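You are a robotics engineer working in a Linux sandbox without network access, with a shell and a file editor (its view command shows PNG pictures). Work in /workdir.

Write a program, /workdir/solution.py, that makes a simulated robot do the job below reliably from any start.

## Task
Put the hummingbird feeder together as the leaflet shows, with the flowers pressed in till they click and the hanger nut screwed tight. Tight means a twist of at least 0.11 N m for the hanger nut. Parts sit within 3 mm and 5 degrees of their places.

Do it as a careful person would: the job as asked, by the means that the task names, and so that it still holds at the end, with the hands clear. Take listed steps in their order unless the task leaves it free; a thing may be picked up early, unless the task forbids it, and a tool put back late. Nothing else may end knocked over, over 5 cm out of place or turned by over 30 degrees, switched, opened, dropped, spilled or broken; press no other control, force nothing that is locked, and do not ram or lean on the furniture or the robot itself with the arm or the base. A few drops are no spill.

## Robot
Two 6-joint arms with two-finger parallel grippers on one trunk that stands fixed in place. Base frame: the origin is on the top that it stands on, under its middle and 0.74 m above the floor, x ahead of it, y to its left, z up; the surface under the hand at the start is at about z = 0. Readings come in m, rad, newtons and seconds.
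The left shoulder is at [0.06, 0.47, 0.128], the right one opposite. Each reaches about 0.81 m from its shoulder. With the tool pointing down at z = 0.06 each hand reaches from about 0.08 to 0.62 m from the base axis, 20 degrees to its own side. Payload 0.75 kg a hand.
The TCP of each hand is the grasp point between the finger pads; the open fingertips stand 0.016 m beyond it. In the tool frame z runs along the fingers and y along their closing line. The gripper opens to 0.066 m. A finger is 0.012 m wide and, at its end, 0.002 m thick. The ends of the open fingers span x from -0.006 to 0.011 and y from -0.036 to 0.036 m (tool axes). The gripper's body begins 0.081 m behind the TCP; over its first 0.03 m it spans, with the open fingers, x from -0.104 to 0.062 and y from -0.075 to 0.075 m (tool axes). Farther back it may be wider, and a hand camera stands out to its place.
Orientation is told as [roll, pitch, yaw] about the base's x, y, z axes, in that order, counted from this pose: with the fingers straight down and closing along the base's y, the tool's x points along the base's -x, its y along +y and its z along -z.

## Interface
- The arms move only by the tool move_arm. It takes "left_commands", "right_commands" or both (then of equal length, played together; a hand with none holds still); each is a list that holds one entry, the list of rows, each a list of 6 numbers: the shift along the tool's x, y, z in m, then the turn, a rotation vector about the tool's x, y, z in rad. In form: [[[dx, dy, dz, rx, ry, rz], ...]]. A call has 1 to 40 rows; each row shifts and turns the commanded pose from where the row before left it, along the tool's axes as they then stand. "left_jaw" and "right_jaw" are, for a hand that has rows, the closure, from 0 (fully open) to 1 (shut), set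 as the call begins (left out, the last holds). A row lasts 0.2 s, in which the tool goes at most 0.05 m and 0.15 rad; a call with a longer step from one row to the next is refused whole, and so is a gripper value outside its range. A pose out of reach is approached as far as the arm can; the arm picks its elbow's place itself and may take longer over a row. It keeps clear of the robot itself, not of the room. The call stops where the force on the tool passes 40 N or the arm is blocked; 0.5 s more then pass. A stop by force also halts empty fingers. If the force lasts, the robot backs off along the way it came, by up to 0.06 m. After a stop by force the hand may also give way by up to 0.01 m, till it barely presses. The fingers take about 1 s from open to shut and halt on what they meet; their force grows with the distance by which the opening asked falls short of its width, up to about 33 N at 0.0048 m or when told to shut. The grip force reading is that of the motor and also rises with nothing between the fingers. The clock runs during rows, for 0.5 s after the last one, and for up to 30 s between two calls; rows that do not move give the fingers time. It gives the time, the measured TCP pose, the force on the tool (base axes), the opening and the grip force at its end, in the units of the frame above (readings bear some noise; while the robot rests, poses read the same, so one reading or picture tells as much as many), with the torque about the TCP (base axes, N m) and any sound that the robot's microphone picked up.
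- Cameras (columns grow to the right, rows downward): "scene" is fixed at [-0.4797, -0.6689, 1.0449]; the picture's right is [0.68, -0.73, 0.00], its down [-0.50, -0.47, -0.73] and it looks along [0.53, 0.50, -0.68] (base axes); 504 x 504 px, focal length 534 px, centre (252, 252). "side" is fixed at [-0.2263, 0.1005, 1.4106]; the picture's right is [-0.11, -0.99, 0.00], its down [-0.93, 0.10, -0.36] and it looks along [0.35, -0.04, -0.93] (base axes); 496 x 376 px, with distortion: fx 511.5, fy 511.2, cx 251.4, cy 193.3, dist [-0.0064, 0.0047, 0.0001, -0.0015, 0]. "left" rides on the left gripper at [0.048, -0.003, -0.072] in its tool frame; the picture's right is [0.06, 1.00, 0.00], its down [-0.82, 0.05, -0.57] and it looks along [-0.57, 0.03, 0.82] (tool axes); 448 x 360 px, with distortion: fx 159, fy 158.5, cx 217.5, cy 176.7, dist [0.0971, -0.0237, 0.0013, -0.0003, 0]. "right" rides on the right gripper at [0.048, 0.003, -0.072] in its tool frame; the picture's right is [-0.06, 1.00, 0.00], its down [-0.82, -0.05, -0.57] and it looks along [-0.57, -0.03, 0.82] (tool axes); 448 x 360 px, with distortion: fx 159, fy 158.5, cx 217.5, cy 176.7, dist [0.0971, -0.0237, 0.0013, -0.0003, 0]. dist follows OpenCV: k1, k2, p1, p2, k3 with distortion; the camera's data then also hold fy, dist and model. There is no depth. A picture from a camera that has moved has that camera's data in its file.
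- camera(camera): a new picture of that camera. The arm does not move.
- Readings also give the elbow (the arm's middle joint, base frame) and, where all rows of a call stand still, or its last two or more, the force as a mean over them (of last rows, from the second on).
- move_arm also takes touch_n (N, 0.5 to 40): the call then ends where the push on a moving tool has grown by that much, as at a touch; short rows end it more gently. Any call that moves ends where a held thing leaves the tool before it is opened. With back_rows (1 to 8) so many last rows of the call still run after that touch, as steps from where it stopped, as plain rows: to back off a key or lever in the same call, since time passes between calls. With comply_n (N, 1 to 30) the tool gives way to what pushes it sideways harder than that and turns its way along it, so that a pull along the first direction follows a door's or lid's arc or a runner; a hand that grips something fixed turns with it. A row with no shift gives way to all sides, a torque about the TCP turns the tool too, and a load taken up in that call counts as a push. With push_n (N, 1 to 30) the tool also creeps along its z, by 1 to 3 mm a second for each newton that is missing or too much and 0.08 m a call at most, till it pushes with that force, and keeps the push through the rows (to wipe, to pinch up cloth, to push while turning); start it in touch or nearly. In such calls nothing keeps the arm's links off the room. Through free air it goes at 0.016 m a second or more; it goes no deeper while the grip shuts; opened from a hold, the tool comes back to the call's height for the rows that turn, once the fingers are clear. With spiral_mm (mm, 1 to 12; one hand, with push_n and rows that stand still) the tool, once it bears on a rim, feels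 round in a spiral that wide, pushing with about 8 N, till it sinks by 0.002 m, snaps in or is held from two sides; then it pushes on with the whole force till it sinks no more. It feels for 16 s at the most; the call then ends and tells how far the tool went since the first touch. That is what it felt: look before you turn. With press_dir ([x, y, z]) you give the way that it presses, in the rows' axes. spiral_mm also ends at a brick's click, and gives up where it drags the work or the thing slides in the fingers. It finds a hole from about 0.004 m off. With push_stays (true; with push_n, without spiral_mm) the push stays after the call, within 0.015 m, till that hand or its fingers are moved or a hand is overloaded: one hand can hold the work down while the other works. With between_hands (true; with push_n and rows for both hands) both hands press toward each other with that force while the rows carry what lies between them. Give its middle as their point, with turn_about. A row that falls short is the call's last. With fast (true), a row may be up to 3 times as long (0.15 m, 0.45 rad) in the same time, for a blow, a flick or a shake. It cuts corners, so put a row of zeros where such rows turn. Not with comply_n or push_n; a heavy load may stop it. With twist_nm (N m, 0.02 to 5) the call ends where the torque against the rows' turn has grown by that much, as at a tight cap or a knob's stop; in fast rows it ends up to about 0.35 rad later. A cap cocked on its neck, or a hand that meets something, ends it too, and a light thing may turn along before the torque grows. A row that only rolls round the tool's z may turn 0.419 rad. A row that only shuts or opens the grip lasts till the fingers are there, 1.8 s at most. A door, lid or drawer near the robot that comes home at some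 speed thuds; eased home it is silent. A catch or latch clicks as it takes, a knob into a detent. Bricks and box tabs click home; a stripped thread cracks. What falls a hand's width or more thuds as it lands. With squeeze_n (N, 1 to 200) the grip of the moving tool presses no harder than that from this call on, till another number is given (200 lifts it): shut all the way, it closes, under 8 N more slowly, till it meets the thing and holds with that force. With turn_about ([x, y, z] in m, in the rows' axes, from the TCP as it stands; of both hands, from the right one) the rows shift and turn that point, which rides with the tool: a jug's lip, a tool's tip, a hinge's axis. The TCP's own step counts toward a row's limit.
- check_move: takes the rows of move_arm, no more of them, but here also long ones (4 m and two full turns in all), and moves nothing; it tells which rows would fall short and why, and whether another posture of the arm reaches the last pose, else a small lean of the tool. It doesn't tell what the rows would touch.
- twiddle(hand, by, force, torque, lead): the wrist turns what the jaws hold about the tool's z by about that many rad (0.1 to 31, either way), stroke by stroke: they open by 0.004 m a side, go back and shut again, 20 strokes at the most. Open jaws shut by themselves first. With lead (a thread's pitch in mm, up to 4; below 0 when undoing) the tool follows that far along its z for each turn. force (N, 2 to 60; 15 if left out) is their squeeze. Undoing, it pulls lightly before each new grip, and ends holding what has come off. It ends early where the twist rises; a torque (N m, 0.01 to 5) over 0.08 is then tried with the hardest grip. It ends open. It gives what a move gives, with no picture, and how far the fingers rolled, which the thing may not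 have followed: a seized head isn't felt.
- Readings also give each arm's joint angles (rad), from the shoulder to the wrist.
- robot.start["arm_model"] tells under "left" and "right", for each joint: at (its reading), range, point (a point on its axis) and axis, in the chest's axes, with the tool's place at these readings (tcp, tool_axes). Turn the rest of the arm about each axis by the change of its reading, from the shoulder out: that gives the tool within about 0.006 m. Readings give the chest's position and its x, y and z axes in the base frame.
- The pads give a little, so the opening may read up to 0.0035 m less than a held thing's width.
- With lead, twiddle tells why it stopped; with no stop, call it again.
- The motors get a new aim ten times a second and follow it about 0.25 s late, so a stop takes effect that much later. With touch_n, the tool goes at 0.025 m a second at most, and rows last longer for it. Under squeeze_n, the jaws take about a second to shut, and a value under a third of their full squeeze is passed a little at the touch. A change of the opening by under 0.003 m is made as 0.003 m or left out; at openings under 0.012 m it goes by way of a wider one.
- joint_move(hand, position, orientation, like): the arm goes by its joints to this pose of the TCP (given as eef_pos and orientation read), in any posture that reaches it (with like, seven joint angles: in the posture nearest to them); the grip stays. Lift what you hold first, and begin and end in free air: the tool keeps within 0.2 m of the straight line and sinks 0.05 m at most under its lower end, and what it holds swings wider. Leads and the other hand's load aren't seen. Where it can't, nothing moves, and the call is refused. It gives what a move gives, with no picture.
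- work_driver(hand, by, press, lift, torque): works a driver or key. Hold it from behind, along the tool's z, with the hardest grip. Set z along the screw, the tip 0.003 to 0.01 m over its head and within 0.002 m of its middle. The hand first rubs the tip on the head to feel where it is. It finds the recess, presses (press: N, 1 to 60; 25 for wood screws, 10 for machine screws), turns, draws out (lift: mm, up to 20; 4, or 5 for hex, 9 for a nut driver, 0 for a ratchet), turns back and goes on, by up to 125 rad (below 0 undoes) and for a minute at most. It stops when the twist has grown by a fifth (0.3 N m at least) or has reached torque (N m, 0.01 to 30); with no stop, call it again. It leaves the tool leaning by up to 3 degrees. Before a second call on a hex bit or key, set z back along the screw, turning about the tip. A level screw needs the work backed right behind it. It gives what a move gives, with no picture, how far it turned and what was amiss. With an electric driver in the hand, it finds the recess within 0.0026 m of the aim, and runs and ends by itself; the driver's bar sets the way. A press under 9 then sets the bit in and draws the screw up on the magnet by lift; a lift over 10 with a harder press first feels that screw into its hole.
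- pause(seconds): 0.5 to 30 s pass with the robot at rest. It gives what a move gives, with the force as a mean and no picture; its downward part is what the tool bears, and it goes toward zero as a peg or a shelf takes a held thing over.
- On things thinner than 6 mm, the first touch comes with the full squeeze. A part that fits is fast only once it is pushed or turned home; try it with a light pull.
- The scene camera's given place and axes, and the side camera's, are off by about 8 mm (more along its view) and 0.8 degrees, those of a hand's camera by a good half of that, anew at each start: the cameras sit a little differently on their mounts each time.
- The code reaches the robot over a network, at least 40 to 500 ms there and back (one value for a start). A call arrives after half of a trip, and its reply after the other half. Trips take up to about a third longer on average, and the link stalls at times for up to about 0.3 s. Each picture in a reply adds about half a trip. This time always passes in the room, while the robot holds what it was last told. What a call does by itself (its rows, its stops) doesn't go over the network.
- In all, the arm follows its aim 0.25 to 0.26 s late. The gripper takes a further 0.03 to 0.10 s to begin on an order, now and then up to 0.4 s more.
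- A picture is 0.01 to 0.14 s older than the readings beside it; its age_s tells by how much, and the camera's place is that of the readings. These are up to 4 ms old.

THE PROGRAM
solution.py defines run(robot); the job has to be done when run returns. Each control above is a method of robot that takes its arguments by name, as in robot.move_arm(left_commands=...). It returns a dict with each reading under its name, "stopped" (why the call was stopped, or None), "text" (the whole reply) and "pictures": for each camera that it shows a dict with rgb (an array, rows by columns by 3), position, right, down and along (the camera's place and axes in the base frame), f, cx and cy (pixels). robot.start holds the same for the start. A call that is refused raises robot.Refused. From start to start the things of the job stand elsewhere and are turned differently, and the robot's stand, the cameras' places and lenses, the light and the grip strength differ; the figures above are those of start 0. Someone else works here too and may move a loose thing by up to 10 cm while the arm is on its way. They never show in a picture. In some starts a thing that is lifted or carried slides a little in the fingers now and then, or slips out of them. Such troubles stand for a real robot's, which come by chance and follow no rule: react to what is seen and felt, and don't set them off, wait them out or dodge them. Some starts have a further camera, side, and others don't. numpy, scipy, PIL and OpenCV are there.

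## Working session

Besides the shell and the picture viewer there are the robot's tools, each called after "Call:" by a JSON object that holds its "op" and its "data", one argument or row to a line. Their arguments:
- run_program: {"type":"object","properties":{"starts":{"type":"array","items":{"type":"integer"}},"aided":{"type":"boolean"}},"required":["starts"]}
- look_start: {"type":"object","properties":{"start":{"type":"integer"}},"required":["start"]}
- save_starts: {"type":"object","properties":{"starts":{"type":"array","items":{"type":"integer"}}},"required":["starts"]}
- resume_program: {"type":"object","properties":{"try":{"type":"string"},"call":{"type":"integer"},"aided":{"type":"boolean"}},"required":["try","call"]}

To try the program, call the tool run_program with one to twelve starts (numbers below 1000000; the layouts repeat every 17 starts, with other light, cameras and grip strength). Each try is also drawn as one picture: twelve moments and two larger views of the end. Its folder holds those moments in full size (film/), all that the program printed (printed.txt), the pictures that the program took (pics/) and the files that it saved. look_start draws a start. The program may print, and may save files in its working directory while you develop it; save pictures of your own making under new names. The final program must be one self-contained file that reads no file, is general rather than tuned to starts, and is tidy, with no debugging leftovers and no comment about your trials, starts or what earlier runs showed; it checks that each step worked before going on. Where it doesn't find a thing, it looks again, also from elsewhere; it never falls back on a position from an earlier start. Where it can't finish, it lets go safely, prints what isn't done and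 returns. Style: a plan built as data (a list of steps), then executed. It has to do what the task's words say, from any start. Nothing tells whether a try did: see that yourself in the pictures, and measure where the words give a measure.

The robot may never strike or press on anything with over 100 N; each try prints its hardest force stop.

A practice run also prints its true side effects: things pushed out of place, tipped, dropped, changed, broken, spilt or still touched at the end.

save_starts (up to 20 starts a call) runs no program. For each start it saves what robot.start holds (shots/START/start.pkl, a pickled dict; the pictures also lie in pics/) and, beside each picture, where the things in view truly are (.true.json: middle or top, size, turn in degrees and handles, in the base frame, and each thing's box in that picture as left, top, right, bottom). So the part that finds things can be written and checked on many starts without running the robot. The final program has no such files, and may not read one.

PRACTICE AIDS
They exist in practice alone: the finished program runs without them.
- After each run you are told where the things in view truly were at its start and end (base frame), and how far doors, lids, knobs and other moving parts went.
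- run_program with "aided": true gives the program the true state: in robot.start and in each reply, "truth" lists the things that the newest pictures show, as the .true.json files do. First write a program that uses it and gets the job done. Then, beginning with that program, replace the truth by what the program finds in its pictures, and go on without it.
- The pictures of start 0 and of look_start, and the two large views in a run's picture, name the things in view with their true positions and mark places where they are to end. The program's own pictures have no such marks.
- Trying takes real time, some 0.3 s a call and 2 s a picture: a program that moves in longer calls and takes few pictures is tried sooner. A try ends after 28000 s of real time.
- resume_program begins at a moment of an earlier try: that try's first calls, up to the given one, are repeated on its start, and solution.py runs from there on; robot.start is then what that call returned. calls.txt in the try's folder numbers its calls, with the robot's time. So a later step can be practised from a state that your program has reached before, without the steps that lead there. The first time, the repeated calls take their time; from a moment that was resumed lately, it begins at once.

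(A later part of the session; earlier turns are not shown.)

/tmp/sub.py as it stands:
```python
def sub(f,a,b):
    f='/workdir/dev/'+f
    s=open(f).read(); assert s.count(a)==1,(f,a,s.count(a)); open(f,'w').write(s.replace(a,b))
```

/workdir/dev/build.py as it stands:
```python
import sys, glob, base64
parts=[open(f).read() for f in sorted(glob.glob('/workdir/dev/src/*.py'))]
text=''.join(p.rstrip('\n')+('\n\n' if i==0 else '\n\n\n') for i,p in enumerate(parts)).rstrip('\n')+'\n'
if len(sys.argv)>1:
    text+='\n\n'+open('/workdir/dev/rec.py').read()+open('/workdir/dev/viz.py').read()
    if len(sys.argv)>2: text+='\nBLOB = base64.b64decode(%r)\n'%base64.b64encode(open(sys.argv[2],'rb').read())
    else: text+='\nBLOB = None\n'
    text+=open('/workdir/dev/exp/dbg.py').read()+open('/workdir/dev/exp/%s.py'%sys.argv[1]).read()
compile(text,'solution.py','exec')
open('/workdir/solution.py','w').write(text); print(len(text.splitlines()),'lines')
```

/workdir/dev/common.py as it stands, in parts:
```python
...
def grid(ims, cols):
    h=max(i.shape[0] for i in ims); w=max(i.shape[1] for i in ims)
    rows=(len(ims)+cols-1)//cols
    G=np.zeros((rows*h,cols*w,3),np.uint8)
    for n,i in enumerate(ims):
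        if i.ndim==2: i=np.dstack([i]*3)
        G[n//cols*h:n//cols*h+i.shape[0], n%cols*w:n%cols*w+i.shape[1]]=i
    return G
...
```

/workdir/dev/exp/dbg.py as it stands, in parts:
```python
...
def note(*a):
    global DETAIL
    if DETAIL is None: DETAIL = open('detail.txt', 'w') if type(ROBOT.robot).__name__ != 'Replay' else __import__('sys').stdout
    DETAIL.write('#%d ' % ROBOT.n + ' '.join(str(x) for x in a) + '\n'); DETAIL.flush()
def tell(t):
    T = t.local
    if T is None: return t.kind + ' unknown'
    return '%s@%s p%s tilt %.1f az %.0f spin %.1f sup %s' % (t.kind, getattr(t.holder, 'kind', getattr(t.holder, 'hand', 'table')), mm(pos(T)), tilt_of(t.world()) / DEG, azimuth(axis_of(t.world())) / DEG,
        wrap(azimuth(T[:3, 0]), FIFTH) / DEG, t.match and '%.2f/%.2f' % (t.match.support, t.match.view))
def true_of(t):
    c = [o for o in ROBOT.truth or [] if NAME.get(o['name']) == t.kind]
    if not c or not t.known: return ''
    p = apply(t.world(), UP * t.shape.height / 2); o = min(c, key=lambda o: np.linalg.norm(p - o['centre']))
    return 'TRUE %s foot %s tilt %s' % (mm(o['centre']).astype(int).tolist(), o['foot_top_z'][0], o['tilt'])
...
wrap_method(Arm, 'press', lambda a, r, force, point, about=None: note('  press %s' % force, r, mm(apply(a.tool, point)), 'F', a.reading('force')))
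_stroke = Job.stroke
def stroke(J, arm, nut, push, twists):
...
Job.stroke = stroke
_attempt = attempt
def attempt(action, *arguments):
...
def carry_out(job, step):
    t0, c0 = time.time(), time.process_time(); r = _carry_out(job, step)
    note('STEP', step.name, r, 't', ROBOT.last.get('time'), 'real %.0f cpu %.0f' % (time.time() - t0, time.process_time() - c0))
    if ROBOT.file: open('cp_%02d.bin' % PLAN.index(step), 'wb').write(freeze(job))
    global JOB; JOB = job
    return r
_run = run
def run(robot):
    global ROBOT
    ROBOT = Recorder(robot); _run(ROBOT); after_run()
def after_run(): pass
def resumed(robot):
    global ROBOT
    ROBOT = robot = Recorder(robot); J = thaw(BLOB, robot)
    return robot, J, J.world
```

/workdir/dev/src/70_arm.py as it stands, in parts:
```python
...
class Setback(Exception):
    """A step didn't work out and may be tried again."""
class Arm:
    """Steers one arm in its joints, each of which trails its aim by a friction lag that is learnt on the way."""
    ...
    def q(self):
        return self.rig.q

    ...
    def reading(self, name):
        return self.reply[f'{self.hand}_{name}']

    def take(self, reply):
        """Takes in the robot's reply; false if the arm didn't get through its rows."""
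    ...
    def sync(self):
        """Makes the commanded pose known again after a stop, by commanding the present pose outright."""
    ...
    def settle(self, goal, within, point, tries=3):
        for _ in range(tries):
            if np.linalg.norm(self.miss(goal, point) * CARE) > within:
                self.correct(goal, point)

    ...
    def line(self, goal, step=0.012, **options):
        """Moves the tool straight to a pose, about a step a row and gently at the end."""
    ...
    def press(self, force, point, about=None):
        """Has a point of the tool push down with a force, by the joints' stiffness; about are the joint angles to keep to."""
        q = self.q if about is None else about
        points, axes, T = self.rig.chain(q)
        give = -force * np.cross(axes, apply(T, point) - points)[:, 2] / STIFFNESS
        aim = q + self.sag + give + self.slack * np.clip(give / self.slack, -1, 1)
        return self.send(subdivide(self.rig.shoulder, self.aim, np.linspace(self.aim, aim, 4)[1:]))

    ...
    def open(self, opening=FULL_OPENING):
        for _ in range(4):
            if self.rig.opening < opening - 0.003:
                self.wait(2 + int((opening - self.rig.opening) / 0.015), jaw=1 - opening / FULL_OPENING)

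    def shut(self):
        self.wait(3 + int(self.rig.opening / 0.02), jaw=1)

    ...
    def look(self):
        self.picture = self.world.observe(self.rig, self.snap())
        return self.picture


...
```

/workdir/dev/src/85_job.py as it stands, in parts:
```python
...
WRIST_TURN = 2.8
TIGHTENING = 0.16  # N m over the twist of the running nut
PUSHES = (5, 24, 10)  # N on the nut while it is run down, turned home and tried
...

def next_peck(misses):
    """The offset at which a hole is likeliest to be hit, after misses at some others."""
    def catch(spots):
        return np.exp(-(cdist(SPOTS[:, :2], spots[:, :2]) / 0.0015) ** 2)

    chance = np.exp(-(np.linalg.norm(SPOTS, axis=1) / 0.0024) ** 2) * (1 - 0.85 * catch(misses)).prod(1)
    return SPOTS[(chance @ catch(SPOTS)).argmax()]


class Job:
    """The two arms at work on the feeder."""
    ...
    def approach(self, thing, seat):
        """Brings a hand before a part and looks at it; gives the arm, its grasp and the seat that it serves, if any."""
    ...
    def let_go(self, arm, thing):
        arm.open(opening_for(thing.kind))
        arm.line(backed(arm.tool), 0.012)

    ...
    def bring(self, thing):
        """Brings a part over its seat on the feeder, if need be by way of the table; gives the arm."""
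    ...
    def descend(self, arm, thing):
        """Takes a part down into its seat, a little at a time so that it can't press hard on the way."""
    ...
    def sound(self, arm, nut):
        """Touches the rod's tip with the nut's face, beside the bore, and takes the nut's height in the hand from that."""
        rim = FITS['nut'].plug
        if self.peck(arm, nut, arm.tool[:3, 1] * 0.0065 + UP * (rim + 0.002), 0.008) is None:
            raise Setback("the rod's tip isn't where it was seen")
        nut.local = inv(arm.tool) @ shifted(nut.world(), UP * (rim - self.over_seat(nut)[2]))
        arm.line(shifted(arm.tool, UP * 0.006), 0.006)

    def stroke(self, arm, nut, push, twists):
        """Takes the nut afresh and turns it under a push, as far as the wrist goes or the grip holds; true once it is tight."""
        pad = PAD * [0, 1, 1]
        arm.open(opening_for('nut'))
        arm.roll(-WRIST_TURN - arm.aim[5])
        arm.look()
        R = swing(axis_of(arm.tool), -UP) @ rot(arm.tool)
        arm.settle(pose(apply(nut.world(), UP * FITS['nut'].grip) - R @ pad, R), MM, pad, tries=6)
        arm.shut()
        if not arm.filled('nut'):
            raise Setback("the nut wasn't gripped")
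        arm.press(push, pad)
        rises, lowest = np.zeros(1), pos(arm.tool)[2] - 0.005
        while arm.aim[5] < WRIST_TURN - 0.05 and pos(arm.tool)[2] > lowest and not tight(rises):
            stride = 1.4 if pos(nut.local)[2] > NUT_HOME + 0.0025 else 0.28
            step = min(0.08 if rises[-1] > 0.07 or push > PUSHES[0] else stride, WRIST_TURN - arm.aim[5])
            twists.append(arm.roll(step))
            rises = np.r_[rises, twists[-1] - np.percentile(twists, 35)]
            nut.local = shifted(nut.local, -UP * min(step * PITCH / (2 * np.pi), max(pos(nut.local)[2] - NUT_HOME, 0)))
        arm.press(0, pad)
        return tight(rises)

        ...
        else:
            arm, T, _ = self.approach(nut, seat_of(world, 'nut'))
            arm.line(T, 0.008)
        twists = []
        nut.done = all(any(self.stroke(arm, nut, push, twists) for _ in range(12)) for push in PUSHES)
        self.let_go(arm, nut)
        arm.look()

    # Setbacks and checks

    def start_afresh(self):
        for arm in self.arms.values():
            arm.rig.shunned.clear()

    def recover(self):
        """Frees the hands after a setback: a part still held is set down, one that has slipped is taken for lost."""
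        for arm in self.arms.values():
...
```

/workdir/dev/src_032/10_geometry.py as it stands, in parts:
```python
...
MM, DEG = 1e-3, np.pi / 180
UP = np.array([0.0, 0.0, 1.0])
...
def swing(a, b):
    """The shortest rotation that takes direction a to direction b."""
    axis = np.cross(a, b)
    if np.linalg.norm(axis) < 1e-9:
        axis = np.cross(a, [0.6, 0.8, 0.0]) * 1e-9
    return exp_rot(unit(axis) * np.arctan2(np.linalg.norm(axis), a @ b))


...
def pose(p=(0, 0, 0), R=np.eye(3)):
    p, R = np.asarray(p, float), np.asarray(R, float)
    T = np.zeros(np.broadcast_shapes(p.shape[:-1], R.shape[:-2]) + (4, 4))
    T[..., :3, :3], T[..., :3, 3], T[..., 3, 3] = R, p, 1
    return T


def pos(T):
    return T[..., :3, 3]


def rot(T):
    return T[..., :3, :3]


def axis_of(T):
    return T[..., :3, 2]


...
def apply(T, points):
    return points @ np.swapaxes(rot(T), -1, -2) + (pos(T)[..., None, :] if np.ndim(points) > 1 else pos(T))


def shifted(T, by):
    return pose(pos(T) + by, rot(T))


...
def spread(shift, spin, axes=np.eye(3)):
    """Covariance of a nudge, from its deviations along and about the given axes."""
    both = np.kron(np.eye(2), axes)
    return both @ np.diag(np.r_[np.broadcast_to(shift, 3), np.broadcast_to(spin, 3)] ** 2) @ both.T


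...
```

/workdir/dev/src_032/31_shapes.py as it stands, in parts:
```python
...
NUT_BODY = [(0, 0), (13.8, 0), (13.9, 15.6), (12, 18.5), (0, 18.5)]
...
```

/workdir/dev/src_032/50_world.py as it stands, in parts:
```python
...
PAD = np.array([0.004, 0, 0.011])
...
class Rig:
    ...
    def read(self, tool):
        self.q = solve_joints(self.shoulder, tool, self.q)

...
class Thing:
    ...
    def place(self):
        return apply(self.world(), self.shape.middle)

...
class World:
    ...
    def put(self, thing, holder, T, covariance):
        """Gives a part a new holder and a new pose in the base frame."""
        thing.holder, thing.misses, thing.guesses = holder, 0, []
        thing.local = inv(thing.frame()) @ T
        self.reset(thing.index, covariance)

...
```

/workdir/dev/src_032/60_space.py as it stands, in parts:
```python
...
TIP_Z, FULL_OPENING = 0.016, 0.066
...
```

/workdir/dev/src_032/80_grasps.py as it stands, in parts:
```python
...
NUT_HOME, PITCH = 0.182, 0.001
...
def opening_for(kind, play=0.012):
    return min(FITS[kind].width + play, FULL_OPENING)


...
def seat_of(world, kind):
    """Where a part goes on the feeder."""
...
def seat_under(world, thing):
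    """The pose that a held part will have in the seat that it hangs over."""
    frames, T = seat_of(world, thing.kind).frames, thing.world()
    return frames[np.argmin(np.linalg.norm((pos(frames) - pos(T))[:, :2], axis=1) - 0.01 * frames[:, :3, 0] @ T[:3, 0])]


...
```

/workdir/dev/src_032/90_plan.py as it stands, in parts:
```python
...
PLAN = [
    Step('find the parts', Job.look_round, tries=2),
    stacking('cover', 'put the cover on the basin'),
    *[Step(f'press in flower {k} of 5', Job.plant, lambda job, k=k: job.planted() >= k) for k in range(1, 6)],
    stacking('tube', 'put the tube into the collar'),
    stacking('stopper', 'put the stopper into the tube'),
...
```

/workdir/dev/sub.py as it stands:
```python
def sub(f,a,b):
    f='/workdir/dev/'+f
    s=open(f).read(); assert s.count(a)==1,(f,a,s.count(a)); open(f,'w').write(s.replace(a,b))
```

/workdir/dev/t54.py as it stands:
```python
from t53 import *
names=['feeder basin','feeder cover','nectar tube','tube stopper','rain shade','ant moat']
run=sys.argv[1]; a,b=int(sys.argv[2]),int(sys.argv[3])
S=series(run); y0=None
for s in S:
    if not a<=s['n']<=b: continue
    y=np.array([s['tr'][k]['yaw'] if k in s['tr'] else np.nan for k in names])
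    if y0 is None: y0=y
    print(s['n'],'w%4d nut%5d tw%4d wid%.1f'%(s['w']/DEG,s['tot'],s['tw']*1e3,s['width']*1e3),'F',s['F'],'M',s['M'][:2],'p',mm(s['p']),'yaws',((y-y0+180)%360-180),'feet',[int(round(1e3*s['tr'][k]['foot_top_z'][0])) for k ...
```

```bash
cd /workdir/dev && cat rec.py | head -80; ls ../runs/036_start63/pics | tail -n 16; ls ../runs/036_start63 | grep -v '^v0' | head -40
```

```text
import pickle, time, traceback, base64, zlib, io
np.set_printoptions(precision=4, suppress=True, linewidth=220)
class Recorder:
    def __init__(s, robot):
        s.robot, s.start, s.Refused, s.n = robot, robot.start, robot.Refused, 0
        s.file = None if type(robot).__name__ == 'Replay' else open('log.pkl', 'wb'); s.log(('start', {}, robot.start)); s.truth = robot.start.get('truth'); s.last = robot.start
    def log(s, item):
        if s.file: pickle.dump(item, s.file); s.file.flush()
    def __getattr__(s, name):
        def call(**kw):
            try: r = getattr(s.robot, name)(**kw)
            except s.Refused as e:
                print('REFUSED', name, e); s.log((name, kw, str(e))); raise
            s.n += 1; s.log((name, kw, r))
            s.truth = r.get('truth')
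            if name != 'camera': s.last = r
            odd = [l for l in r['text'].splitlines() if not l.startswith(('stops so', 'time', 'left_', 'right_', 'chest', 'left joints allow', 'right joints allow'))]
            if name != 'camera' and (odd or r['stopped']): note('  t=%s %s %s %s' % (r.get('time'), name, r['stopped'], odd))
            return r
        return call
class Pk(pickle.Pickler):
    def persistent_id(s, o):
        if isinstance(o, Shape): return next(k for k, v in SHAPES.items() if v is o)
        if isinstance(o, (Match, Picture)): return 'none'
        if isinstance(o, Recorder): return 'robot'
        if isinstance(o, np.ndarray) and o.size > 20000: return 'none'
        if isinstance(o, type) and o.__name__ in ('World','Rig','Thing','Lens','Fixture','Arm','Job','Grasp'): return 'class:' + o.__name__
def freeze(state):
    f = io.BytesIO(); Pk(f).dump(state); return zlib.compress(f.getvalue())
def thaw(blob, robot):
    u = pickle.Unpickler(io.BytesIO(zlib.decompress(blob)))
    u.persistent_load = lambda k: None if k == 'none' else robot if k == 'robot' else globals()[k[6:]] if k.startswith('class:') else SHAPES[k]
    state = u.load()
    for rig in state.world.rigs.values(): rig.lens.grid = rig.lens.rays(np.dstack(np.meshgrid(*(np.arange(0, n, 4) for n in rig.lens.size))))
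    return state
def checkpoint(robot, state, name):
    print('CHECKPOINT', name, 'call', robot.n, 't', robot.last.get('time'))
    if robot.file: open('cp_%s.bin' % name, 'wb').write(freeze(state))
749_left.json
749_left.png
783_left.json
783_left.png
813_left.json
813_left.png
837_left.json
837_left.png
871_left.json
871_left.png
882_left.json
882_left.png
886_left.json
886_left.png
890_left.json
890_left.png
calls.txt
cp_00.bin
cp_01.bin
cp_02.bin
cp_03.bin
cp_04.bin
cp_05.bin
cp_06.bin
cp_07.bin
cp_08.bin
cp_09.bin
cp_10.bin
cp_11.bin
cp_12.bin
cp_13.bin
detail.txt
film
film.png
log.pkl
pics
printed.txt
solution.py
```

```bash
cd /workdir/dev && cat > t57.py <<'E'
import sys,glob,cv2
from common import grid
fs=sorted(glob.glob('/workdir/runs/%s/pics/*.png'%sys.argv[1]),key=lambda f:int(f.split('/')[-1].split('_')[0]))[-int(sys.argv[2]):]
box=eval(sys.argv[3]) if len(sys.argv)>3 else (150,90,300,240)
ims=[]
for f in fs:
    a=cv2.imread(f)[box[1]:box[3],box[0]:box[2]]; a=cv2.resize(a,None,fx=2,fy=2,interpolation=cv2.INTER_CUBIC); cv2.putText(a,f.split('/')[-1][:-4],(3,16),0,.5,(255,255,255),1); ims.append(a)
cv2.imwrite('/tmp/a.png',grid(ims,4))
E
python3 t57.py 036_start63 16
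```

```text
(no output)
```

View /tmp/a.png

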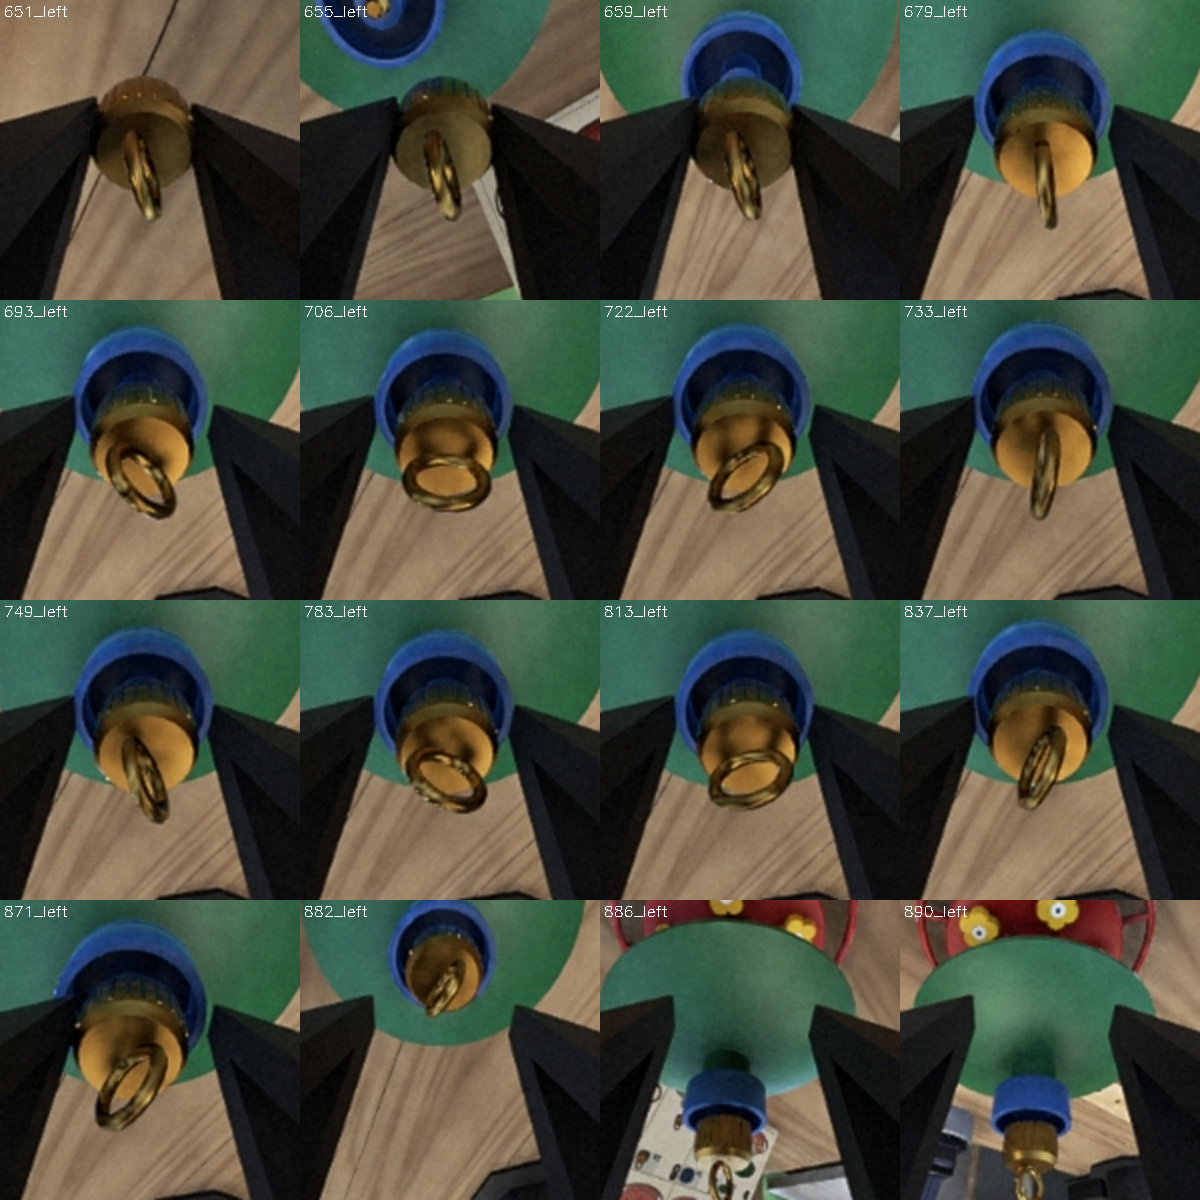

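```bash
cd /workdir/dev && grep -n "PAD\b.*=\|FINGER_ENDS.*=\|def opening_for" -A3 src/*.py | head -40; grep -n "NUT_HOME\|PITCH\|THREAD" src/*.py; grep -n "STEP" ../runs/036_start69/detail.txt ../runs/036_start71/detail.txt | cut -c1-110; ls exp; cat exp/resume.py 2>/dev/null | cut -c1-200; grep -n "def seated" -A16 src/80_grasps.py
```

```text
src/50_world.py:4:PAD = np.array([0.004, 0, 0.011])
src/50_world.py-5-STATES = 2 * 24 + 6 * len(PART_KINDS)
src/50_world.py-6-JOINT_PLAY = 0.0008
src/50_world.py-7-
--
src/60_space.py:4:FINGER_ENDS = np.array([[-0.002, 0, TIP_Z], [0.010, 0, TIP_Z]])
src/60_space.py-5-HUB, FAR = np.array([-0.02, 0, -0.075]), 0.06
src/60_space.py-6-PARKED = np.array([-0.25, -0.75, 1.9, 0.0, 1.5, 0.0])
src/60_space.py-7-
--
src/80_grasps.py:53:    tools = pose(apply(frames, UP * FITS[kind].grip)[:, None] - R @ (PAD * [kind != 'nut', 1, 1]), R)
src/80_grasps.py-54-    lowest = apply(tools, FINGER_ENDS)[..., 2].min(-1)
src/80_grasps.py-55-    floor = apply(frames, SHAPES[kind].hull)[..., 2].min(-1) + covered
src/80_grasps.py-56-    floor += np.where(floor > 0.01, 0.0028, 0.0015)
--
src/80_grasps.py:68:def opening_for(kind, play=0.012):
src/80_grasps.py-69-    return min(FITS[kind].width + play, FULL_OPENING)
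src/80_grasps.py-70-
src/80_grasps.py-71-
--
src/85_job.py:154:        arm.settle(backed(T, 0.015), 2 * MM, PAD, tries=6)
src/85_job.py-155-        arm.line(T, 0.006)
src/85_job.py:156:        arm.settle(T, 1.2 * MM, PAD, tries=4)
src/85_job.py-157-        arm.shut()
src/85_job.py-158-        if not arm.filled(thing.kind):
src/85_job.py-159-            self.let_go(arm, thing)
--
src/85_job.py:360:        tip = min(FINGER_ENDS, key=lambda end: apply(T, end)[2])
src/85_job.py-361-        T = pose(apply(flower.world(), UP * flower.shape.height) - rot(T) @ tip, rot(T))
src/85_job.py-362-        arm.shut()
src/85_job.py-363-        arm.sounds = ''
src/80_grasps.py:6:ROD_TOP, THREAD = SHAPES['basin'].height, 0.018
src/80_grasps.py:7:NUT_HOME, PITCH = 0.182, 0.001
src/80_grasps.py:209:    rod = [ROD_TOP - fit.mouth - fit.seat - less for less in (0, THREAD)] if kind not in ('flower', 'tube', 'nut') else []
src/80_grasps.py:215:    seat = NUT_HOME if thing.kind == 'nut' else FITS[thing.kind].seat
src/85_job.py:417:            stride = 1.4 if pos(nut.local)[2] > NUT_HOME + 0.0025 else 0.28
src/85_job.py:421:            nut.local = shifted(nut.local, -UP * min(step * PITCH / (2 * np.pi), max(pos(nut.local)[2] - NUT_HOME, 0)))
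../runs/036_start69/detail.txt:2:#56 STEP find the parts True t 114.6 real 109 cpu 14
../runs/036_start69/detail.txt:13:#109 STEP put the cover on the basin True t 185.9 real 69 cpu 3
../runs/036_start69/detail.txt:25:#151 STEP press in flower 1 of 5 True t 235.6 real 57 cpu 4
../runs/036_start69/detail.txt:46:#217 STEP press in flower 2 of 5 True t 340.1 real 122 cpu 20
../runs/036_start69/detail.txt:58:#251 STEP press in flower 3 of 5 True t 385.5 real 54 cpu 4
../runs/036_start69/detail.txt:76:#305 STEP press in flower 4 of 5 True t 466.3 real 107 cpu 6
../runs/036_start69/detail.txt:94:#361 STEP press in flower 5 of 5 True t 541.5 real 96 cpu 5
../runs/036_start69/detail.txt:103:#406 STEP put the tube into the collar True t 598.4 real 67 cpu 3
../runs/036_start69/detail.txt:114:#454 STEP put the stopper into the tube True t 651.1 real 86 cpu 3
../runs/036_start69/detail.txt:124:#495 STEP put the rain shade on True t 697.4 real 78 cpu 2
../runs/036_start69/detail.txt:131:#515 STEP move the feeder within reach from above True t 722.8 real 53 cpu 
../runs/036_start69/detail.txt:141:#555 STEP put the ant moat on True t 772.0 real 55 cpu 2
../runs/036_start69/detail.txt:214:#858 STEP screw the hanger nut tight True t 1182.7 real 993 cpu 35
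../runs/036_start69/detail.txt:217:#868 STEP look the feeder over True t 1203.8 real 123 cpu 1
../runs/036_start71/detail.txt:2:#56 STEP find the parts True t 124.1 real 104 cpu 12
../runs/036_start71/detail.txt:17:#123 STEP put the cover on the basin True t 221.9 real 108 cpu 4
../runs/036_start71/detail.txt:29:#158 STEP press in flower 1 of 5 True t 281.2 real 68 cpu 7
../runs/036_start71/detail.txt:41:#194 STEP press in flower 2 of 5 True t 332.4 real 62 cpu 4
../runs/036_start71/detail.txt:52:#228 STEP press in flower 3 of 5 True t 382.6 real 58 cpu 5
../runs/036_start71/detail.txt:69:#284 STEP press in flower 4 of 5 True t 471.1 real 114 cpu 8
../runs/036_start71/detail.txt:89:#353 STEP press in flower 5 of 5 True t 571.0 real 132 cpu 6
../runs/036_start71/detail.txt:99:#405 STEP put the tube into the collar True t 655.6 real 98 cpu 4
../runs/036_start71/detail.txt:110:#449 STEP put the stopper into the tube True t 712.0 real 106 cpu 3
../runs/036_start71/detail.txt:120:#500 STEP put the rain shade on True t 783.2 real 92 cpu 3
../runs/036_start71/detail.txt:127:#516 STEP move the feeder within reach from above True t 811.3 real 57 cpu 
../runs/036_start71/detail.txt:137:#558 STEP put the ant moat on True t 867.0 real 94 cpu 3
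../runs/036_start71/detail.txt:220:#882 STEP screw the hanger nut tight False t 1324.3 real 898 cpu 21
creep.py
dbg.py
e1.py
e2.py
e3.py
e4.py
e5.py
e6.py
e7.py
e8.py
e9.py
full.py
seat.py
seat1.txt
seat2.txt
seat3.txt
seat_blobs.txt
seat_body.txt
selfmap.py
strip.py
twist.py
213:def seated(thing):
214-    """Whether a part is down in its seat, by what was felt and seen of it."""
215-    seat = NUT_HOME if thing.kind == 'nut' else FITS[thing.kind].seat
216-    return isinstance(thing.holder, Thing) and abs(pos(thing.local)[2] - seat) < 0.0035 and tilt_of(thing.local) < 6 * DEG
217-
218-
219-def on_rod(world, thing):
220-    return np.linalg.norm((pos(thing.world()) - pos(world['basin'].world()))[:2]) < 0.012 and thing.kind not in ('basin', 'flower')
221-
222-
223-def landings(world, thing):
224-    """The holders and the poses on them in which a part that has slipped may have stayed on the feeder."""
225-    holder = world['cover' if thing.kind == 'flower' else 'basin']
226-    if thing is holder or np.linalg.norm((thing.place() - holder.place())[:2]) > 0.1:
227-        return []
228-    seats = inv(holder.world()) @ seat_of(world, thing.kind).frames[::len(SPINS)]
229-    return [(holder, shifted(seat, UP * height)) for seat in seats for height in [0] + rims(thing.kind)[-2:]]
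```

```bash
cd /workdir/dev && rm -rf src_036 && cp -r src src_036 && python3 - <<'E'
import re
from sub import sub
s=open('src/85_job.py').read()
a=s.index('    def stroke(self'); b=s.index('    # Setbacks and checks')
s=s[:a]+'''    def take_eye(self, arm, nut):
        """Takes the nut by its eye, with the fingertips just over its body; the shutting fingers turn the eye square."""
        for turn in (0, np.pi / 2, np.pi / 4):
            arm.open(opening_for('nut'))
            arm.roll((arm.aim[5] + turn + WRIST_TURN) % np.pi - WRIST_TURN - arm.aim[5])
            arm.look()
            R = swing(axis_of(arm.tool), -UP) @ rot(arm.tool)
            arm.settle(pose(apply(nut.world(), UP * (EYE_FOOT + 0.002)) - R[:, 2] * TIP_Z, R), MM, UP * TIP_Z, tries=6)
            arm.shut()
            if 0.001 < arm.rig.opening < 0.01:
                return
        raise Setback("the nut's eye wasn't gripped")

    def stroke(self, arm, nut):
        """Turns the nut as far as the wrist goes; true once it is tight.
        Near its seat it is pressed on hard, which closes up the stack and keeps the feeder from turning along."""
        self.take_eye(arm, nut)
        seating, tight = pos(nut.local)[2] < NUT_HOME + 0.0005, False
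        arm.press(26 if seating else 4, UP * TIP_Z)
        while arm.aim[5] < WRIST_TURN - 0.01 and not tight:
            step = min(0.06 if seating else 1.6, WRIST_TURN - arm.aim[5])
            tight = arm.roll(step) > TIGHT and arm.roll(0) > TIGHT and seating
            nut.local = shifted(nut.local, -UP * min(step * PITCH / (2 * np.pi), max(pos(nut.local)[2] - NUT_HOME, 0)))
        arm.press(0, UP * TIP_Z)
        return tight

    def screw(self):
        """Sets the nut on the rod and screws it tight."""
        world, nut = self.world, self.world['nut']
        if nut.holder is None:
            arm = self.bring(nut)
            self.sound(arm, nut)
            self.descend(arm, nut)
            arm.press(0, PAD)
            world.put(nut, world['basin'], seat_under(world, nut), spread([0.3 * MM, 0.3 * MM, 0.5 * MM], 0.005))
        else:
            arm, T, _ = self.approach(nut, seat_of(world, 'nut'))
            arm.line(shifted(T, UP * 0.015), 0.008)
        nut.done = any(self.stroke(arm, nut) for _ in range(24))
        self.let_go(arm, nut)
        arm.look()

'''+s[b:]
a=s.index('TIGHTENING = '); b=s.index('def next_peck')
s=s[:a]+'''EYE_FOOT = NUT_BODY[-1][1] * MM
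TIGHT = 0.3  # N m at the wrist: the twist asked for, the wrist's own friction and a margin


'''+s[b:]
open('src/85_job.py','w').write(s)
d=open('exp/dbg.py').read()
a=d.index('_stroke = Job.stroke'); b=d.index('_attempt = attempt')
d=d[:a]+'''_stroke, _roll, ROLLS = Job.stroke, Arm.roll, []
def yaw_of(name): return next((o['yaw'] for o in ROBOT.truth or [] if name in o['name']), np.nan)
class Angle:
    prev, tot = None, 0
    def __call__(s):
        r = yaw_of('nut') - yaw_of('basin')
        if r == r:
            if s.prev is not None: s.tot -= (r - s.prev + 180) % 360 - 180
            s.prev = r
        return int(s.tot)
ANGLE = Angle()
def roll(a, angle):
    v = _roll(a, angle); ROLLS.append('%d:%d/%d(%.0f,%.1f,%.1f)' % (ANGLE(), 1e3 * v, 1e4 * (a.aim[5] - a.q[5]), a.reading('force')[2], 1e3 * pos(a.tool)[2], 1e3 * a.rig.opening)); return v
Arm.roll = roll
def stroke(J, arm, nut):
    try: return _stroke(J, arm, nut)
    finally: note('STROKE', ' '.join(ROLLS), tell(nut), true_of(nut), yaw_of('basin')); ROLLS.clear()
Job.stroke = stroke
'''+d[b:]
open('exp/dbg.py','w').write(d)
open('exp/rest.py','w').write('''def run(robot):
    robot, J, W = resumed(robot)
    for a in J.arms.values(): a.reply = robot.start
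    for step in PLAN[FIRST:]:
        print(step.name, carry_out(J, step))
FIRST = 12
''')
E
grep -n "TIP_Z =\|TIP_Z," src/*.py | head -3; python3 build.py rest ../runs/036_start69/cp_11.bin
```

```text
src/60_space.py:3:TIP_Z, FULL_OPENING = 0.016, 0.066
src/85_job.py:406:            arm.settle(pose(apply(nut.world(), UP * (EYE_FOOT + 0.002)) - R[:, 2] * TIP_Z, R), MM, UP * TIP_Z, tries=6)
2483 lines
```

Call:
{"op": "resume_program", "data": {
  "try": "036_start69",
  "call": 555,
  "aided": true
}}

```text
start 69: the program ran to its end; ended at 1095 s after 254 calls; force stops 0; side effects: none; picture: runs/037_start69/film.png
truly, at the start (base frame, m): feeder basin middle [0.355, -0.141, 0.097], turned -90.0 degrees; feeder cover middle [0.373, 0.092, 0.014], turned -126.0 degrees; nectar tube middle [0.183, 0.058, 0.043], turned -111.0 degrees; tube stopper middle [0.205, 0.238, 0.009], turned -110.0 degrees; rain shade middle [0.524, -0.349, 0.021], turned -91.0 degrees; ant moat middle [0.361, -0.496, 0.011], turned 85.0 degrees; feeding flower middle [0.172, -0.094, 0.013], turned 96.0 degrees; feeding flower middle [0.42, -0.521, 0.013], turned 0.0 degrees; feeding flower middle [0.465, -0.476, 0.013], turned 167.0 degrees; feeding flower middle [0.478, -0.231, 0.013], turned 109.0 degrees; feeding flower middle [0.345, -0.298, 0.013], turned -17.0 degrees; hanger nut middle [0.076, -0.239, 0.014], turned -168.0 degrees; flower rack middle [0.248, -0.341, 0.011], turned -89.0 degrees; leaflet middle [0.657, 0.032, 0.133], turned -91.0 degrees
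truly, at the end (base frame, m): feeder basin middle [0.391, -0.135, 0.097], turned -27.0 degrees; feeder cover middle [0.391, -0.136, 0.032], turned -98.0 degrees; nectar tube middle [0.391, -0.136, 0.073], turned 112.0 degrees; tube stopper middle [0.391, -0.136, 0.117], turned -174.0 degrees; rain shade middle [0.391, -0.136, 0.139], turned 157.0 degrees; ant moat middle [0.39, -0.136, 0.171], turned -114.0 degrees; feeding flower middle [0.399, -0.183, 0.033], turned 12.0 degrees; feeding flower middle [0.412, -0.093, 0.033], turned 1.0 degrees; feeding flower middle [0.356, -0.103, 0.033], turned -116.0 degrees; feeding flower middle [0.348, -0.159, 0.033], turned 160.0 degrees; feeding flower middle [0.438, -0.143, 0.033], turned -35.0 degrees; hanger nut middle [0.39, -0.135, 0.2], turned -51.0 degrees; flower rack middle [0.248, -0.341, 0.011], turned -89.0 degrees
#11 Setback: the nut can't be put in its place as it is held
screw the hanger nut tight True
look the feeder over True
```

```bash
cd /workdir/dev && grep -v "  press\| look " ../runs/037_start69/detail.txt | sed 's/nut@basin p/p/' | cut -c1-1500
```

```text
#5 APPROACH nut@table p[ 113.  -235.6   14.1] tilt 90.3 az -170 spin -7.9 sup 0.87/1.00 TRUE [76, -239, 14] foot 0.0 tilt 90 right pitch -48 final False q [ 2.23  0.05  2.45 -0.79  1.28  2.48]
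#11 SETBACK the nut can't be put in its place as it is held ['screw', 'bring', 'carry', 'best_frame']
#26 PUT nut@table p[ 235.6 -119.5    0. ] tilt 0.5 az -117 spin -25.1 sup 0.93/1.00 TRUE [218, -123, 19] foot 0.0 tilt 0
#31 APPROACH nut@table p[ 235.2 -119.7    0. ] tilt 0.4 az -79 spin -25.3 sup 0.95/1.00 TRUE [218, -123, 19] foot 0.0 tilt 0 right pitch -0 final True q [ 1.13  0.23  1.84 -0.03  1.12 -1.43]
#50   PECK nut aim [ 1.6 -6.3  9.1] got [ 0.4 -4.7  7.3] False F [2.8, 3.5, 8.6]
#57   PECK nut aim [0. 0. 7.] got [-0.2  0.6  2.3] True F [-1.1, -2.1, -0.7]
#75 STROKE 0:32/31(1,205.7,39.3) 135:65/161(5,223.9,3.0) 227:53/172(2,223.6,3.0) 319:94/175(5,223.3,3.0) 356:101/132(8,223.2,3.0) p[  0.    0.1 187.4] tilt 0.0 az -140 spin 6.0 sup 0.92/1.00 TRUE [390, -135, 206] foot 0.187 tilt 0 53.0
#88 STROKE 356:-83/-49(-4,224.4,39.9) 447:90/144(7,224.7,2.7) 536:85/195(0,224.5,2.7) p[ -0.    0.1 187. ] tilt 0.0 az 93 spin 6.0 sup 0.89/1.00 TRUE [390, -135, 205] foot 0.186 tilt 0 53.0
#99 STROKE 536:-59/-93(-2,225.0,39.6) 627:73/174(3,224.2,2.7) 716:65/174(5,224.1,2.7) p[ -0.    0.1 186.6] tilt 0.1 az 69 spin 6.0 sup 0.91/1.00 TRUE [390, -135, 205] foot 0.186 tilt 0 53.0
#110 STROKE 716:-56/-123(-0,224.6,39.6) 807:113/156(5,221.9,2.7) 896:108/166(6,222.0,2.7) p[ -0.    0.1 186.2] tilt 0.1 az 72 spin 6.0 sup 0.91/1.00 TRUE [391, -134, 205] foot 0.186 tilt 0 53.0
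#120 STROKE 896:-42/-73(-2,222.1,39.9) 987:96/188(9,222.5,3.0) 1076:51/150(6,222.3,3.0) p[ -0.    0.  185.7] tilt 0.1 az 70 spin 6.0 sup 0.91/1.00 TRUE [390, -134, 204] foot 0.185 tilt 0 53.0
#129 STROKE 1076:-58/-32(0,222.6,39.9) 1167:48/184(2,222.7,2.7) 1256:115/221(7,222.4,2.7) p[ -0.    0.  185.3] tilt 0.2 az 71 spin 6.0 sup 0.88/1.00 TRUE [390, -134, 203] foot 0.184 tilt 0 53.0
#138 STROKE 1256:-60/-67(-1,223.0,39.6) 1346:77/180(2,223.1,2.7) 1435:84/229(5,222.9,2.7) p[ -0.    0.  184.8] tilt 0.2 az 70 spin 6.0 sup 0.91/1.00 TRUE [391, -134, 203] foot 0.184 tilt 0 53.0
#149 STROKE 1435:-64/-76(-3,224.7,39.6) 1527:94/150(4,220.7,3.0) 1616:113/191(2,220.5,3.0) p[  0.    0.  184.4] tilt 0.2 az 69 spin 6.0 sup 0.89/1.00 TRUE [391, -134, 202] foot 0.183 tilt 0 52.0
#160 STROKE 1615:-62/-37(-3,220.7,39.9) 1705:57/202(3,219.4,3.0) 1793:74/179(0,219.5,3.0) p[  0.   -0.  183.9] tilt 0.3 az 69 spin 6.0 sup 0.90/1.00 TRUE [389, -137, 202] foot 0.183 tilt 0 49.0
#173 STROKE 1792:-81/-94(0,219.4,39.9) 1883:99/199(4,220.5,2.7) 1972:81/186(4,220.7,2.7) p[ -0.    0.  183.4] tilt 0.3 az 68 spin 6.0 sup 0.91/1.00 TRUE [390, -136, 202] foot 0.183 tilt 0 49.0
#185 STROKE 1972:-27/-87(-1,221.4,39.6) 2065:96/198(7,219.1,3.0) 2153:67/223(7,219.4,3.0) p[  0.    0.1 182.9] tilt 0.3 az 68 spin 6.0 sup 0.88/1.00 TRUE [390, -135, 201] foot 0.182 tilt 1 50.0
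#197 STROKE 2153:-78/-108(0,220.1,39.9) 2241:82/189(1,220.5,2.7) 2259:197/265(1,220.2,2.7) p[  0.    0.1 182.4] tilt 0.3 az 67 spin 6.0 sup 0.90/1.00 TRUE [391, -132, 201] foot 0.182 tilt 0 -22.0
#242 STROKE 2258:-27/-31(0,221.2,39.6) 2262:110/125(29,217.5,3.0) 2265:139/171(26,217.5,3.0) 2268:108/141(27,217.5,3.0) 2272:112/180(21,217.3,3.0) 2275:105/167(22,217.3,3.0) 2278:106/166(25,217.2,3.0) 2282:126/196(28,217.3,3.0) 2285:125/158(25,217.6,3.0) 2289:84/178(22,217.6,3.0) 2292:99/183(22,217.5,3.0) 2296:116/149(30,217.4,3.0) 2299:137/159(25,217.2,3.0) 2303:118/141(25,217.1,3.0) 2306:162/160(23,217.2,3.0) 2310:123/113(27,217.1,3.0) 2313:137/130(27,217.3,3.0) 2316:142/146(23,217.3,3.0) 2320:133/175(29,217.3,3.0) 2323:113/143(30,217.2,3.0) 2327:165/122(29,217.4,3.0) 2330:104/162(30,217.4,3.0) 2333:138/145(29,217.4,3.0) 2337:127/133(22,217.4,3.0) 2340:163/169(23,217.4,3.0) 2343:155/171(23,217.3,3.0) 2347:97/128(21,217.3,3.0) 2351:186/137(26,217.2,3.0) 2354:163/155(24,217.2,3.0) 2357:161/167(24,217.2,3.0) 2361:131/161(22,217.3,3.0) 2364:162/171(24,217.3,3.0) 2367:136/165(24,217.3,3.0) 2369:301/205(24,217.3,3.0) 2369:269/186(24,217.3,3.0) 2369:384/241(23,217.3,3.3) 2369:358/212(24,217.3,3.3) p[  0.    0.1 182.1] tilt 0.3 az 68 spin 6.0 sup 0.87/1.00 TRUE [390, -135, 201] foot 0.182 tilt 0 -25.0
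#246 STEP screw the hanger nut tight True t 1074.7 real 670 cpu 21
```

```bash
cd /workdir/dev && python3 t54.py 037_start69 186 204 | cut -c1-170; python3 t54.py 037_start69 232 250 | cut -c1-170; head -3 ../runs/037_start69/calls.txt; tail -n 2 ../runs/037_start69/calls.txt; ls ../runs/037_start69/*.bin
```

```text
186 w 159 nut 2153 tw -91 wid39.9 F [-4.5 -3.2 -2.5] M [ 0.08 -0.05] p [ 393.4 -143.2  218. ] yaws [0. 0. 0. 0. 0. 0.] feet [0, 19, 31, 109, 119, 160, 182] [0, 0, 0, 0, 0
187 w -19 nut 2153 tw -78 wid39.9 F [-0.1  0.1  0. ] M [-0.05  0.04] p [ 393.7 -142.8  218.2] yaws [0. 0. 0. 0. 0. 0.] feet [0, 19, 31, 109, 119, 160, 182] [0, 0, 0, 0, 0
188 w -20 nut 2153 tw -46 wid39.9 F [1.2 1.7 1.1] M [0.02 0.04] p [ 394.1 -142.9  218.2] yaws [0. 0. 0. 0. 0. 0.] feet [0, 19, 31, 109, 119, 160, 182] [0, 0, 0, 0, 0, 0, 
190 w -20 nut 2153 tw  23 wid39.9 F [-5.8 -6.7 -3.2] M [ 0.05 -0.1 ] p [ 393.2 -142.   213.7] yaws [0. 0. 0. 0. 0. 0.] feet [0, 19, 31, 109, 119, 160, 182] [0, 0, 0, 0, 0
191 w -20 nut 2153 tw -53 wid39.9 F [ 2.   2.2 -0.6] M [-0.05 -0.03] p [ 392.9 -141.6  215.1] yaws [0. 0. 0. 0. 0. 0.] feet [0, 19, 31, 109, 119, 160, 182] [0, 0, 0, 0, 0
192 w -20 nut 2153 tw  89 wid39.9 F [4.1 2.2 0.4] M [-0.02  0.15] p [ 393.5 -141.2  218.1] yaws [0. 0. 0. 0. 0. 0.] feet [0, 19, 31, 109, 119, 160, 182] [0, 0, 0, 0, 0, 0
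193 w -20 nut 2153 tw  44 wid2.7 F [-0.2 -0.6  0. ] M [-0.01 -0.08] p [ 393.5 -141.   218.5] yaws [0. 0. 0. 0. 0. 0.] feet [0, 19, 31, 109, 119, 160, 182] [0, 0, 0, 0, 0,
194 w -20 nut 2153 tw -21 wid2.7 F [-1.5 -1.7  1.5] M [-0.15  0.02] p [ 393.3 -140.8  218.5] yaws [0. 0. 0. 0. 0. 0.] feet [0, 19, 31, 109, 119, 160, 182] [0, 0, 0, 0, 0,
195 w  70 nut 2241 tw  82 wid2.7 F [-0.7 -0.1  1.2] M [-0.02  0.04] p [ 393.3 -141.6  218.5] yaws [-3. -2. -2. -3. -2. -2.] feet [0, 19, 31, 109, 119, 160, 182] [0, 0, 0,
196 w 158 nut 2259 tw 197 wid2.7 F [-2.9 -1.6  0.6] M [ 0.05 -0.21] p [ 393.4 -139.4  218.2] yaws [-70. -70. -70. -70. -70. -70.] feet [0, 19, 31, 109, 119, 160, 182] [0,
197 w 159 nut 2259 tw -50 wid2.7 F [-4.4 -5.3 -0.4] M [ 0.02 -0.02] p [ 393.6 -139.9  218.4] yaws [-72. -72. -72. -72. -72. -72.] feet [0, 19, 31, 109, 119, 160, 182] [0,
198 w 159 nut 2258 tw -88 wid39.6 F [-0.5 -0.2 -1.2] M [-0.06  0.04] p [ 393.6 -139.8  218.6] yaws [-73. -72. -72. -73. -72. -72.] feet [0, 19, 31, 109, 119, 160, 182] [0
199 w -20 nut 2258 tw -27 wid39.6 F [2.5 3.3 0.4] M [0.03 0.04] p [ 394.3 -139.3  219.1] yaws [-73. -72. -72. -73. -72. -72.] feet [0, 19, 31, 109, 119, 160, 182] [0, 0, 
200 w -21 nut 2258 tw -30 wid39.6 F [4.1 2.5 0.7] M [ 0.04 -0.02] p [ 394.4 -139.4  219.1] yaws [-73. -72. -72. -73. -72. -72.] feet [0, 19, 31, 109, 119, 160, 182] [0, 0
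202 w -21 nut 2258 tw -99 wid39.6 F [6.  6.9 3. ] M [-0.06  0.02] p [ 394.7 -140.2  217.8] yaws [-73. -72. -72. -73. -72. -72.] feet [0, 19, 31, 109, 119, 160, 182] [0, 0
203 w -21 nut 2258 tw  18 wid39.6 F [0.  0.7 1.2] M [-0.01 -0.03] p [ 393.8 -141.6  217.2] yaws [-73. -72. -72. -73. -72. -72.] feet [0, 19, 31, 109, 119, 160, 182] [0, 0
204 w -21 nut 2258 tw -41 wid3.0 F [-1.8 -1.6  1.4] M [ 0.08 -0.05] p [ 393.1 -141.9  216.4] yaws [-73. -72. -72. -73. -72. -72.] feet [0, 19, 31, 109, 119, 160, 182] [0,
232 w  71 nut 2351 tw 186 wid3.0 F [ 2.9  4.9 26.5] M [0.37 0.  ] p [ 391.1 -138.   215.1] yaws [0. 0. 0. 0. 0. 0.] feet [0, 19, 31, 109, 119, 159, 181] [0, 0, 0, 0, 0, 0
233 w  74 nut 2354 tw 163 wid3.0 F [ 0.9  2.4 23.9] M [ 0.25 -0.01] p [ 391.1 -138.   215.1] yaws [0. 0. 0. 0. 0. 0.] feet [0, 19, 31, 109, 118, 159, 181] [0, 0, 0, 0, 0,
234 w  77 nut 2357 tw 161 wid3.0 F [ 1.1  2.7 23.9] M [ 0.15 -0.01] p [ 391.2 -138.   215.1] yaws [0. 0. 0. 0. 0. 0.] feet [0, 19, 31, 109, 118, 159, 181] [0, 0, 0, 0, 0,
235 w  81 nut 2361 tw 131 wid3.0 F [-0.9  0.9 22.3] M [ 0.27 -0.06] p [ 391.3 -137.7  215.2] yaws [ 0. -1.  0.  0.  0.  0.] feet [0, 19, 31, 109, 119, 159, 181] [0, 0, 0,
236 w  84 nut 2364 tw 162 wid3.0 F [ 0.9  2.3 24.3] M [ 0.26 -0.03] p [ 391.3 -137.7  215.2] yaws [ 0. -1.  0.  0.  0.  0.] feet [0, 19, 31, 109, 118, 159, 181] [0, 0, 0,
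237 w  88 nut 2367 tw 136 wid3.0 F [ 1.2  2.4 24. ] M [0.26 0.04] p [ 391.4 -137.7  215.2] yaws [ 0. -1.  0.  0.  0.  0.] feet [0, 19, 31, 109, 118, 159, 181] [0, 0, 0, 0
238 w  91 nut 2369 tw 301 wid3.0 F [ 0.4  1.3 23.8] M [ 0.36 -0.09] p [ 391.5 -137.6  215.2] yaws [ 0. -1.  0.  0.  0.  0.] feet [0, 19, 31, 109, 119, 159, 181] [0, 0, 0,
239 w  91 nut 2369 tw 269 wid3.0 F [-0.4  1.3 24. ] M [ 0.42 -0.14] p [ 391.5 -137.7  215.2] yaws [ 0. -1.  0.  0.  0.  0.] feet [0, 19, 31, 109, 119, 159, 181] [0, 0, 0,
240 w  94 nut 2369 tw 384 wid3.3 F [-1.1  0.6 23.3] M [ 0.45 -0.23] p [ 391.4 -137.7  215.2] yaws [ 0. -1.  0.  0.  0.  0.] feet [0, 19, 31, 109, 119, 159, 181] [0, 0, 0,
241 w  94 nut 2369 tw 358 wid3.3 F [ 0.6  1.5 24.1] M [ 0.46 -0.18] p [ 391.4 -137.7  215.2] yaws [ 0. -1. -1.  0.  0.  0.] feet [0, 19, 31, 109, 119, 159, 181] [0, 0, 0,
242 w  94 nut 2369 tw  69 wid3.3 F [-1.5 -1.2 -2.7] M [ 0.13 -0.23] p [ 391.5 -137.8  215.6] yaws [-2. -3. -2. -2. -2. -2.] feet [0, 19, 31, 109, 119, 160, 182] [0, 0, 0,
243 w  94 nut 2368 tw -10 wid40.2 F [-2.6 -2.2 -2.4] M [ 0.06 -0.03] p [ 391.2 -138.9  216. ] yaws [-4. -4. -4. -4. -3. -3.] feet [0, 19, 31, 109, 119, 160, 182] [0, 0, 0
244 w  94 nut 2368 tw -14 wid40.2 F [-6.5 -6.7 -4.2] M [ 0.02 -0.08] p [ 390.8 -138.4  262.2] yaws [-4. -4. -4. -4. -3. -3.] feet [0, 19, 31, 109, 119, 160, 182] [0, 0, 0
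245 w  94 nut 2368 tw -43 wid40.2 F [-6.  -6.4 -5.6] M [ 0.03 -0.08] p [ 390.8 -138.3  262.3] yaws [-4. -4. -4. -4. -3. -3.] feet [0, 19, 31, 109, 119, 160, 182] [0, 0, 0
247 w 101 nut 2368 tw  97 wid40.2 F [0.9 0.3 2.4] M [-0.05  0.1 ] p [345.1 -81.4 203.4] yaws [-4. -4. -4. -4. -3. -3.] feet [0, 19, 31, 109, 119, 160, 182] [0, 0, 0, 0, 0
248 w 101 nut 2368 tw  52 wid40.2 F [1.7 1.4 2.7] M [-0.03  0.12] p [345.1 -81.4 203.2] yaws [-4. -4. -4. -4. -3. -3.] feet [0, 19, 31, 109, 119, 160, 182] [0, 0, 0, 0, 0
250 w  -6 nut 2368 tw-101 wid40.2 F [4.6 6.  3.1] M [-0.02 -0.08] p [ 324.3 -231.5  286.5] yaws [-4. -4. -4. -4. -3. -3.] feet [0, 19, 31, 109, 119, 160, 182] [0, 0, 0, 0
1 2.0 s move_arm
2 4.8 s move_arm
3 5.6 s joint_move
808 1086.6 s camera
809 1095.4 s move_arm
../runs/037_start69/cp_12.bin
../runs/037_start69/cp_13.bin
```

```bash
cd /workdir/dev && cat > exp/eye.py <<'E'
def run(robot):
    robot, J, W = resumed(robot)
    nut = W['nut']
    for a in J.arms.values(): a.take(robot.start)
    arm = min(J.arms.values(), key=lambda a: np.linalg.norm(pos(a.tool)[:2] - W['basin'].place()[:2]))
    arm.sync()
    for push, top in ((26, 0.7), (31, 0.4), (35, 0.4), (38, 0.4)):
        J.take_eye(arm, nut)
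        ok = arm.press(push, UP * TIP_Z)
        for _ in range(40):
            if arm.aim[5] > WRIST_TURN or arm.rig.opening > 0.007 or arm.roll(0.06) > top: break
        print('PUSH', push, ok, yaw_of('basin'), ' '.join(ROLLS), arm.sounds); ROLLS.clear()
        arm.roll(-0.12)
        arm.press(0, UP * TIP_Z)
    J.let_go(arm, nut)
E
python3 build.py eye ../runs/037_start69/cp_12.bin
```

```text
2492 lines
```

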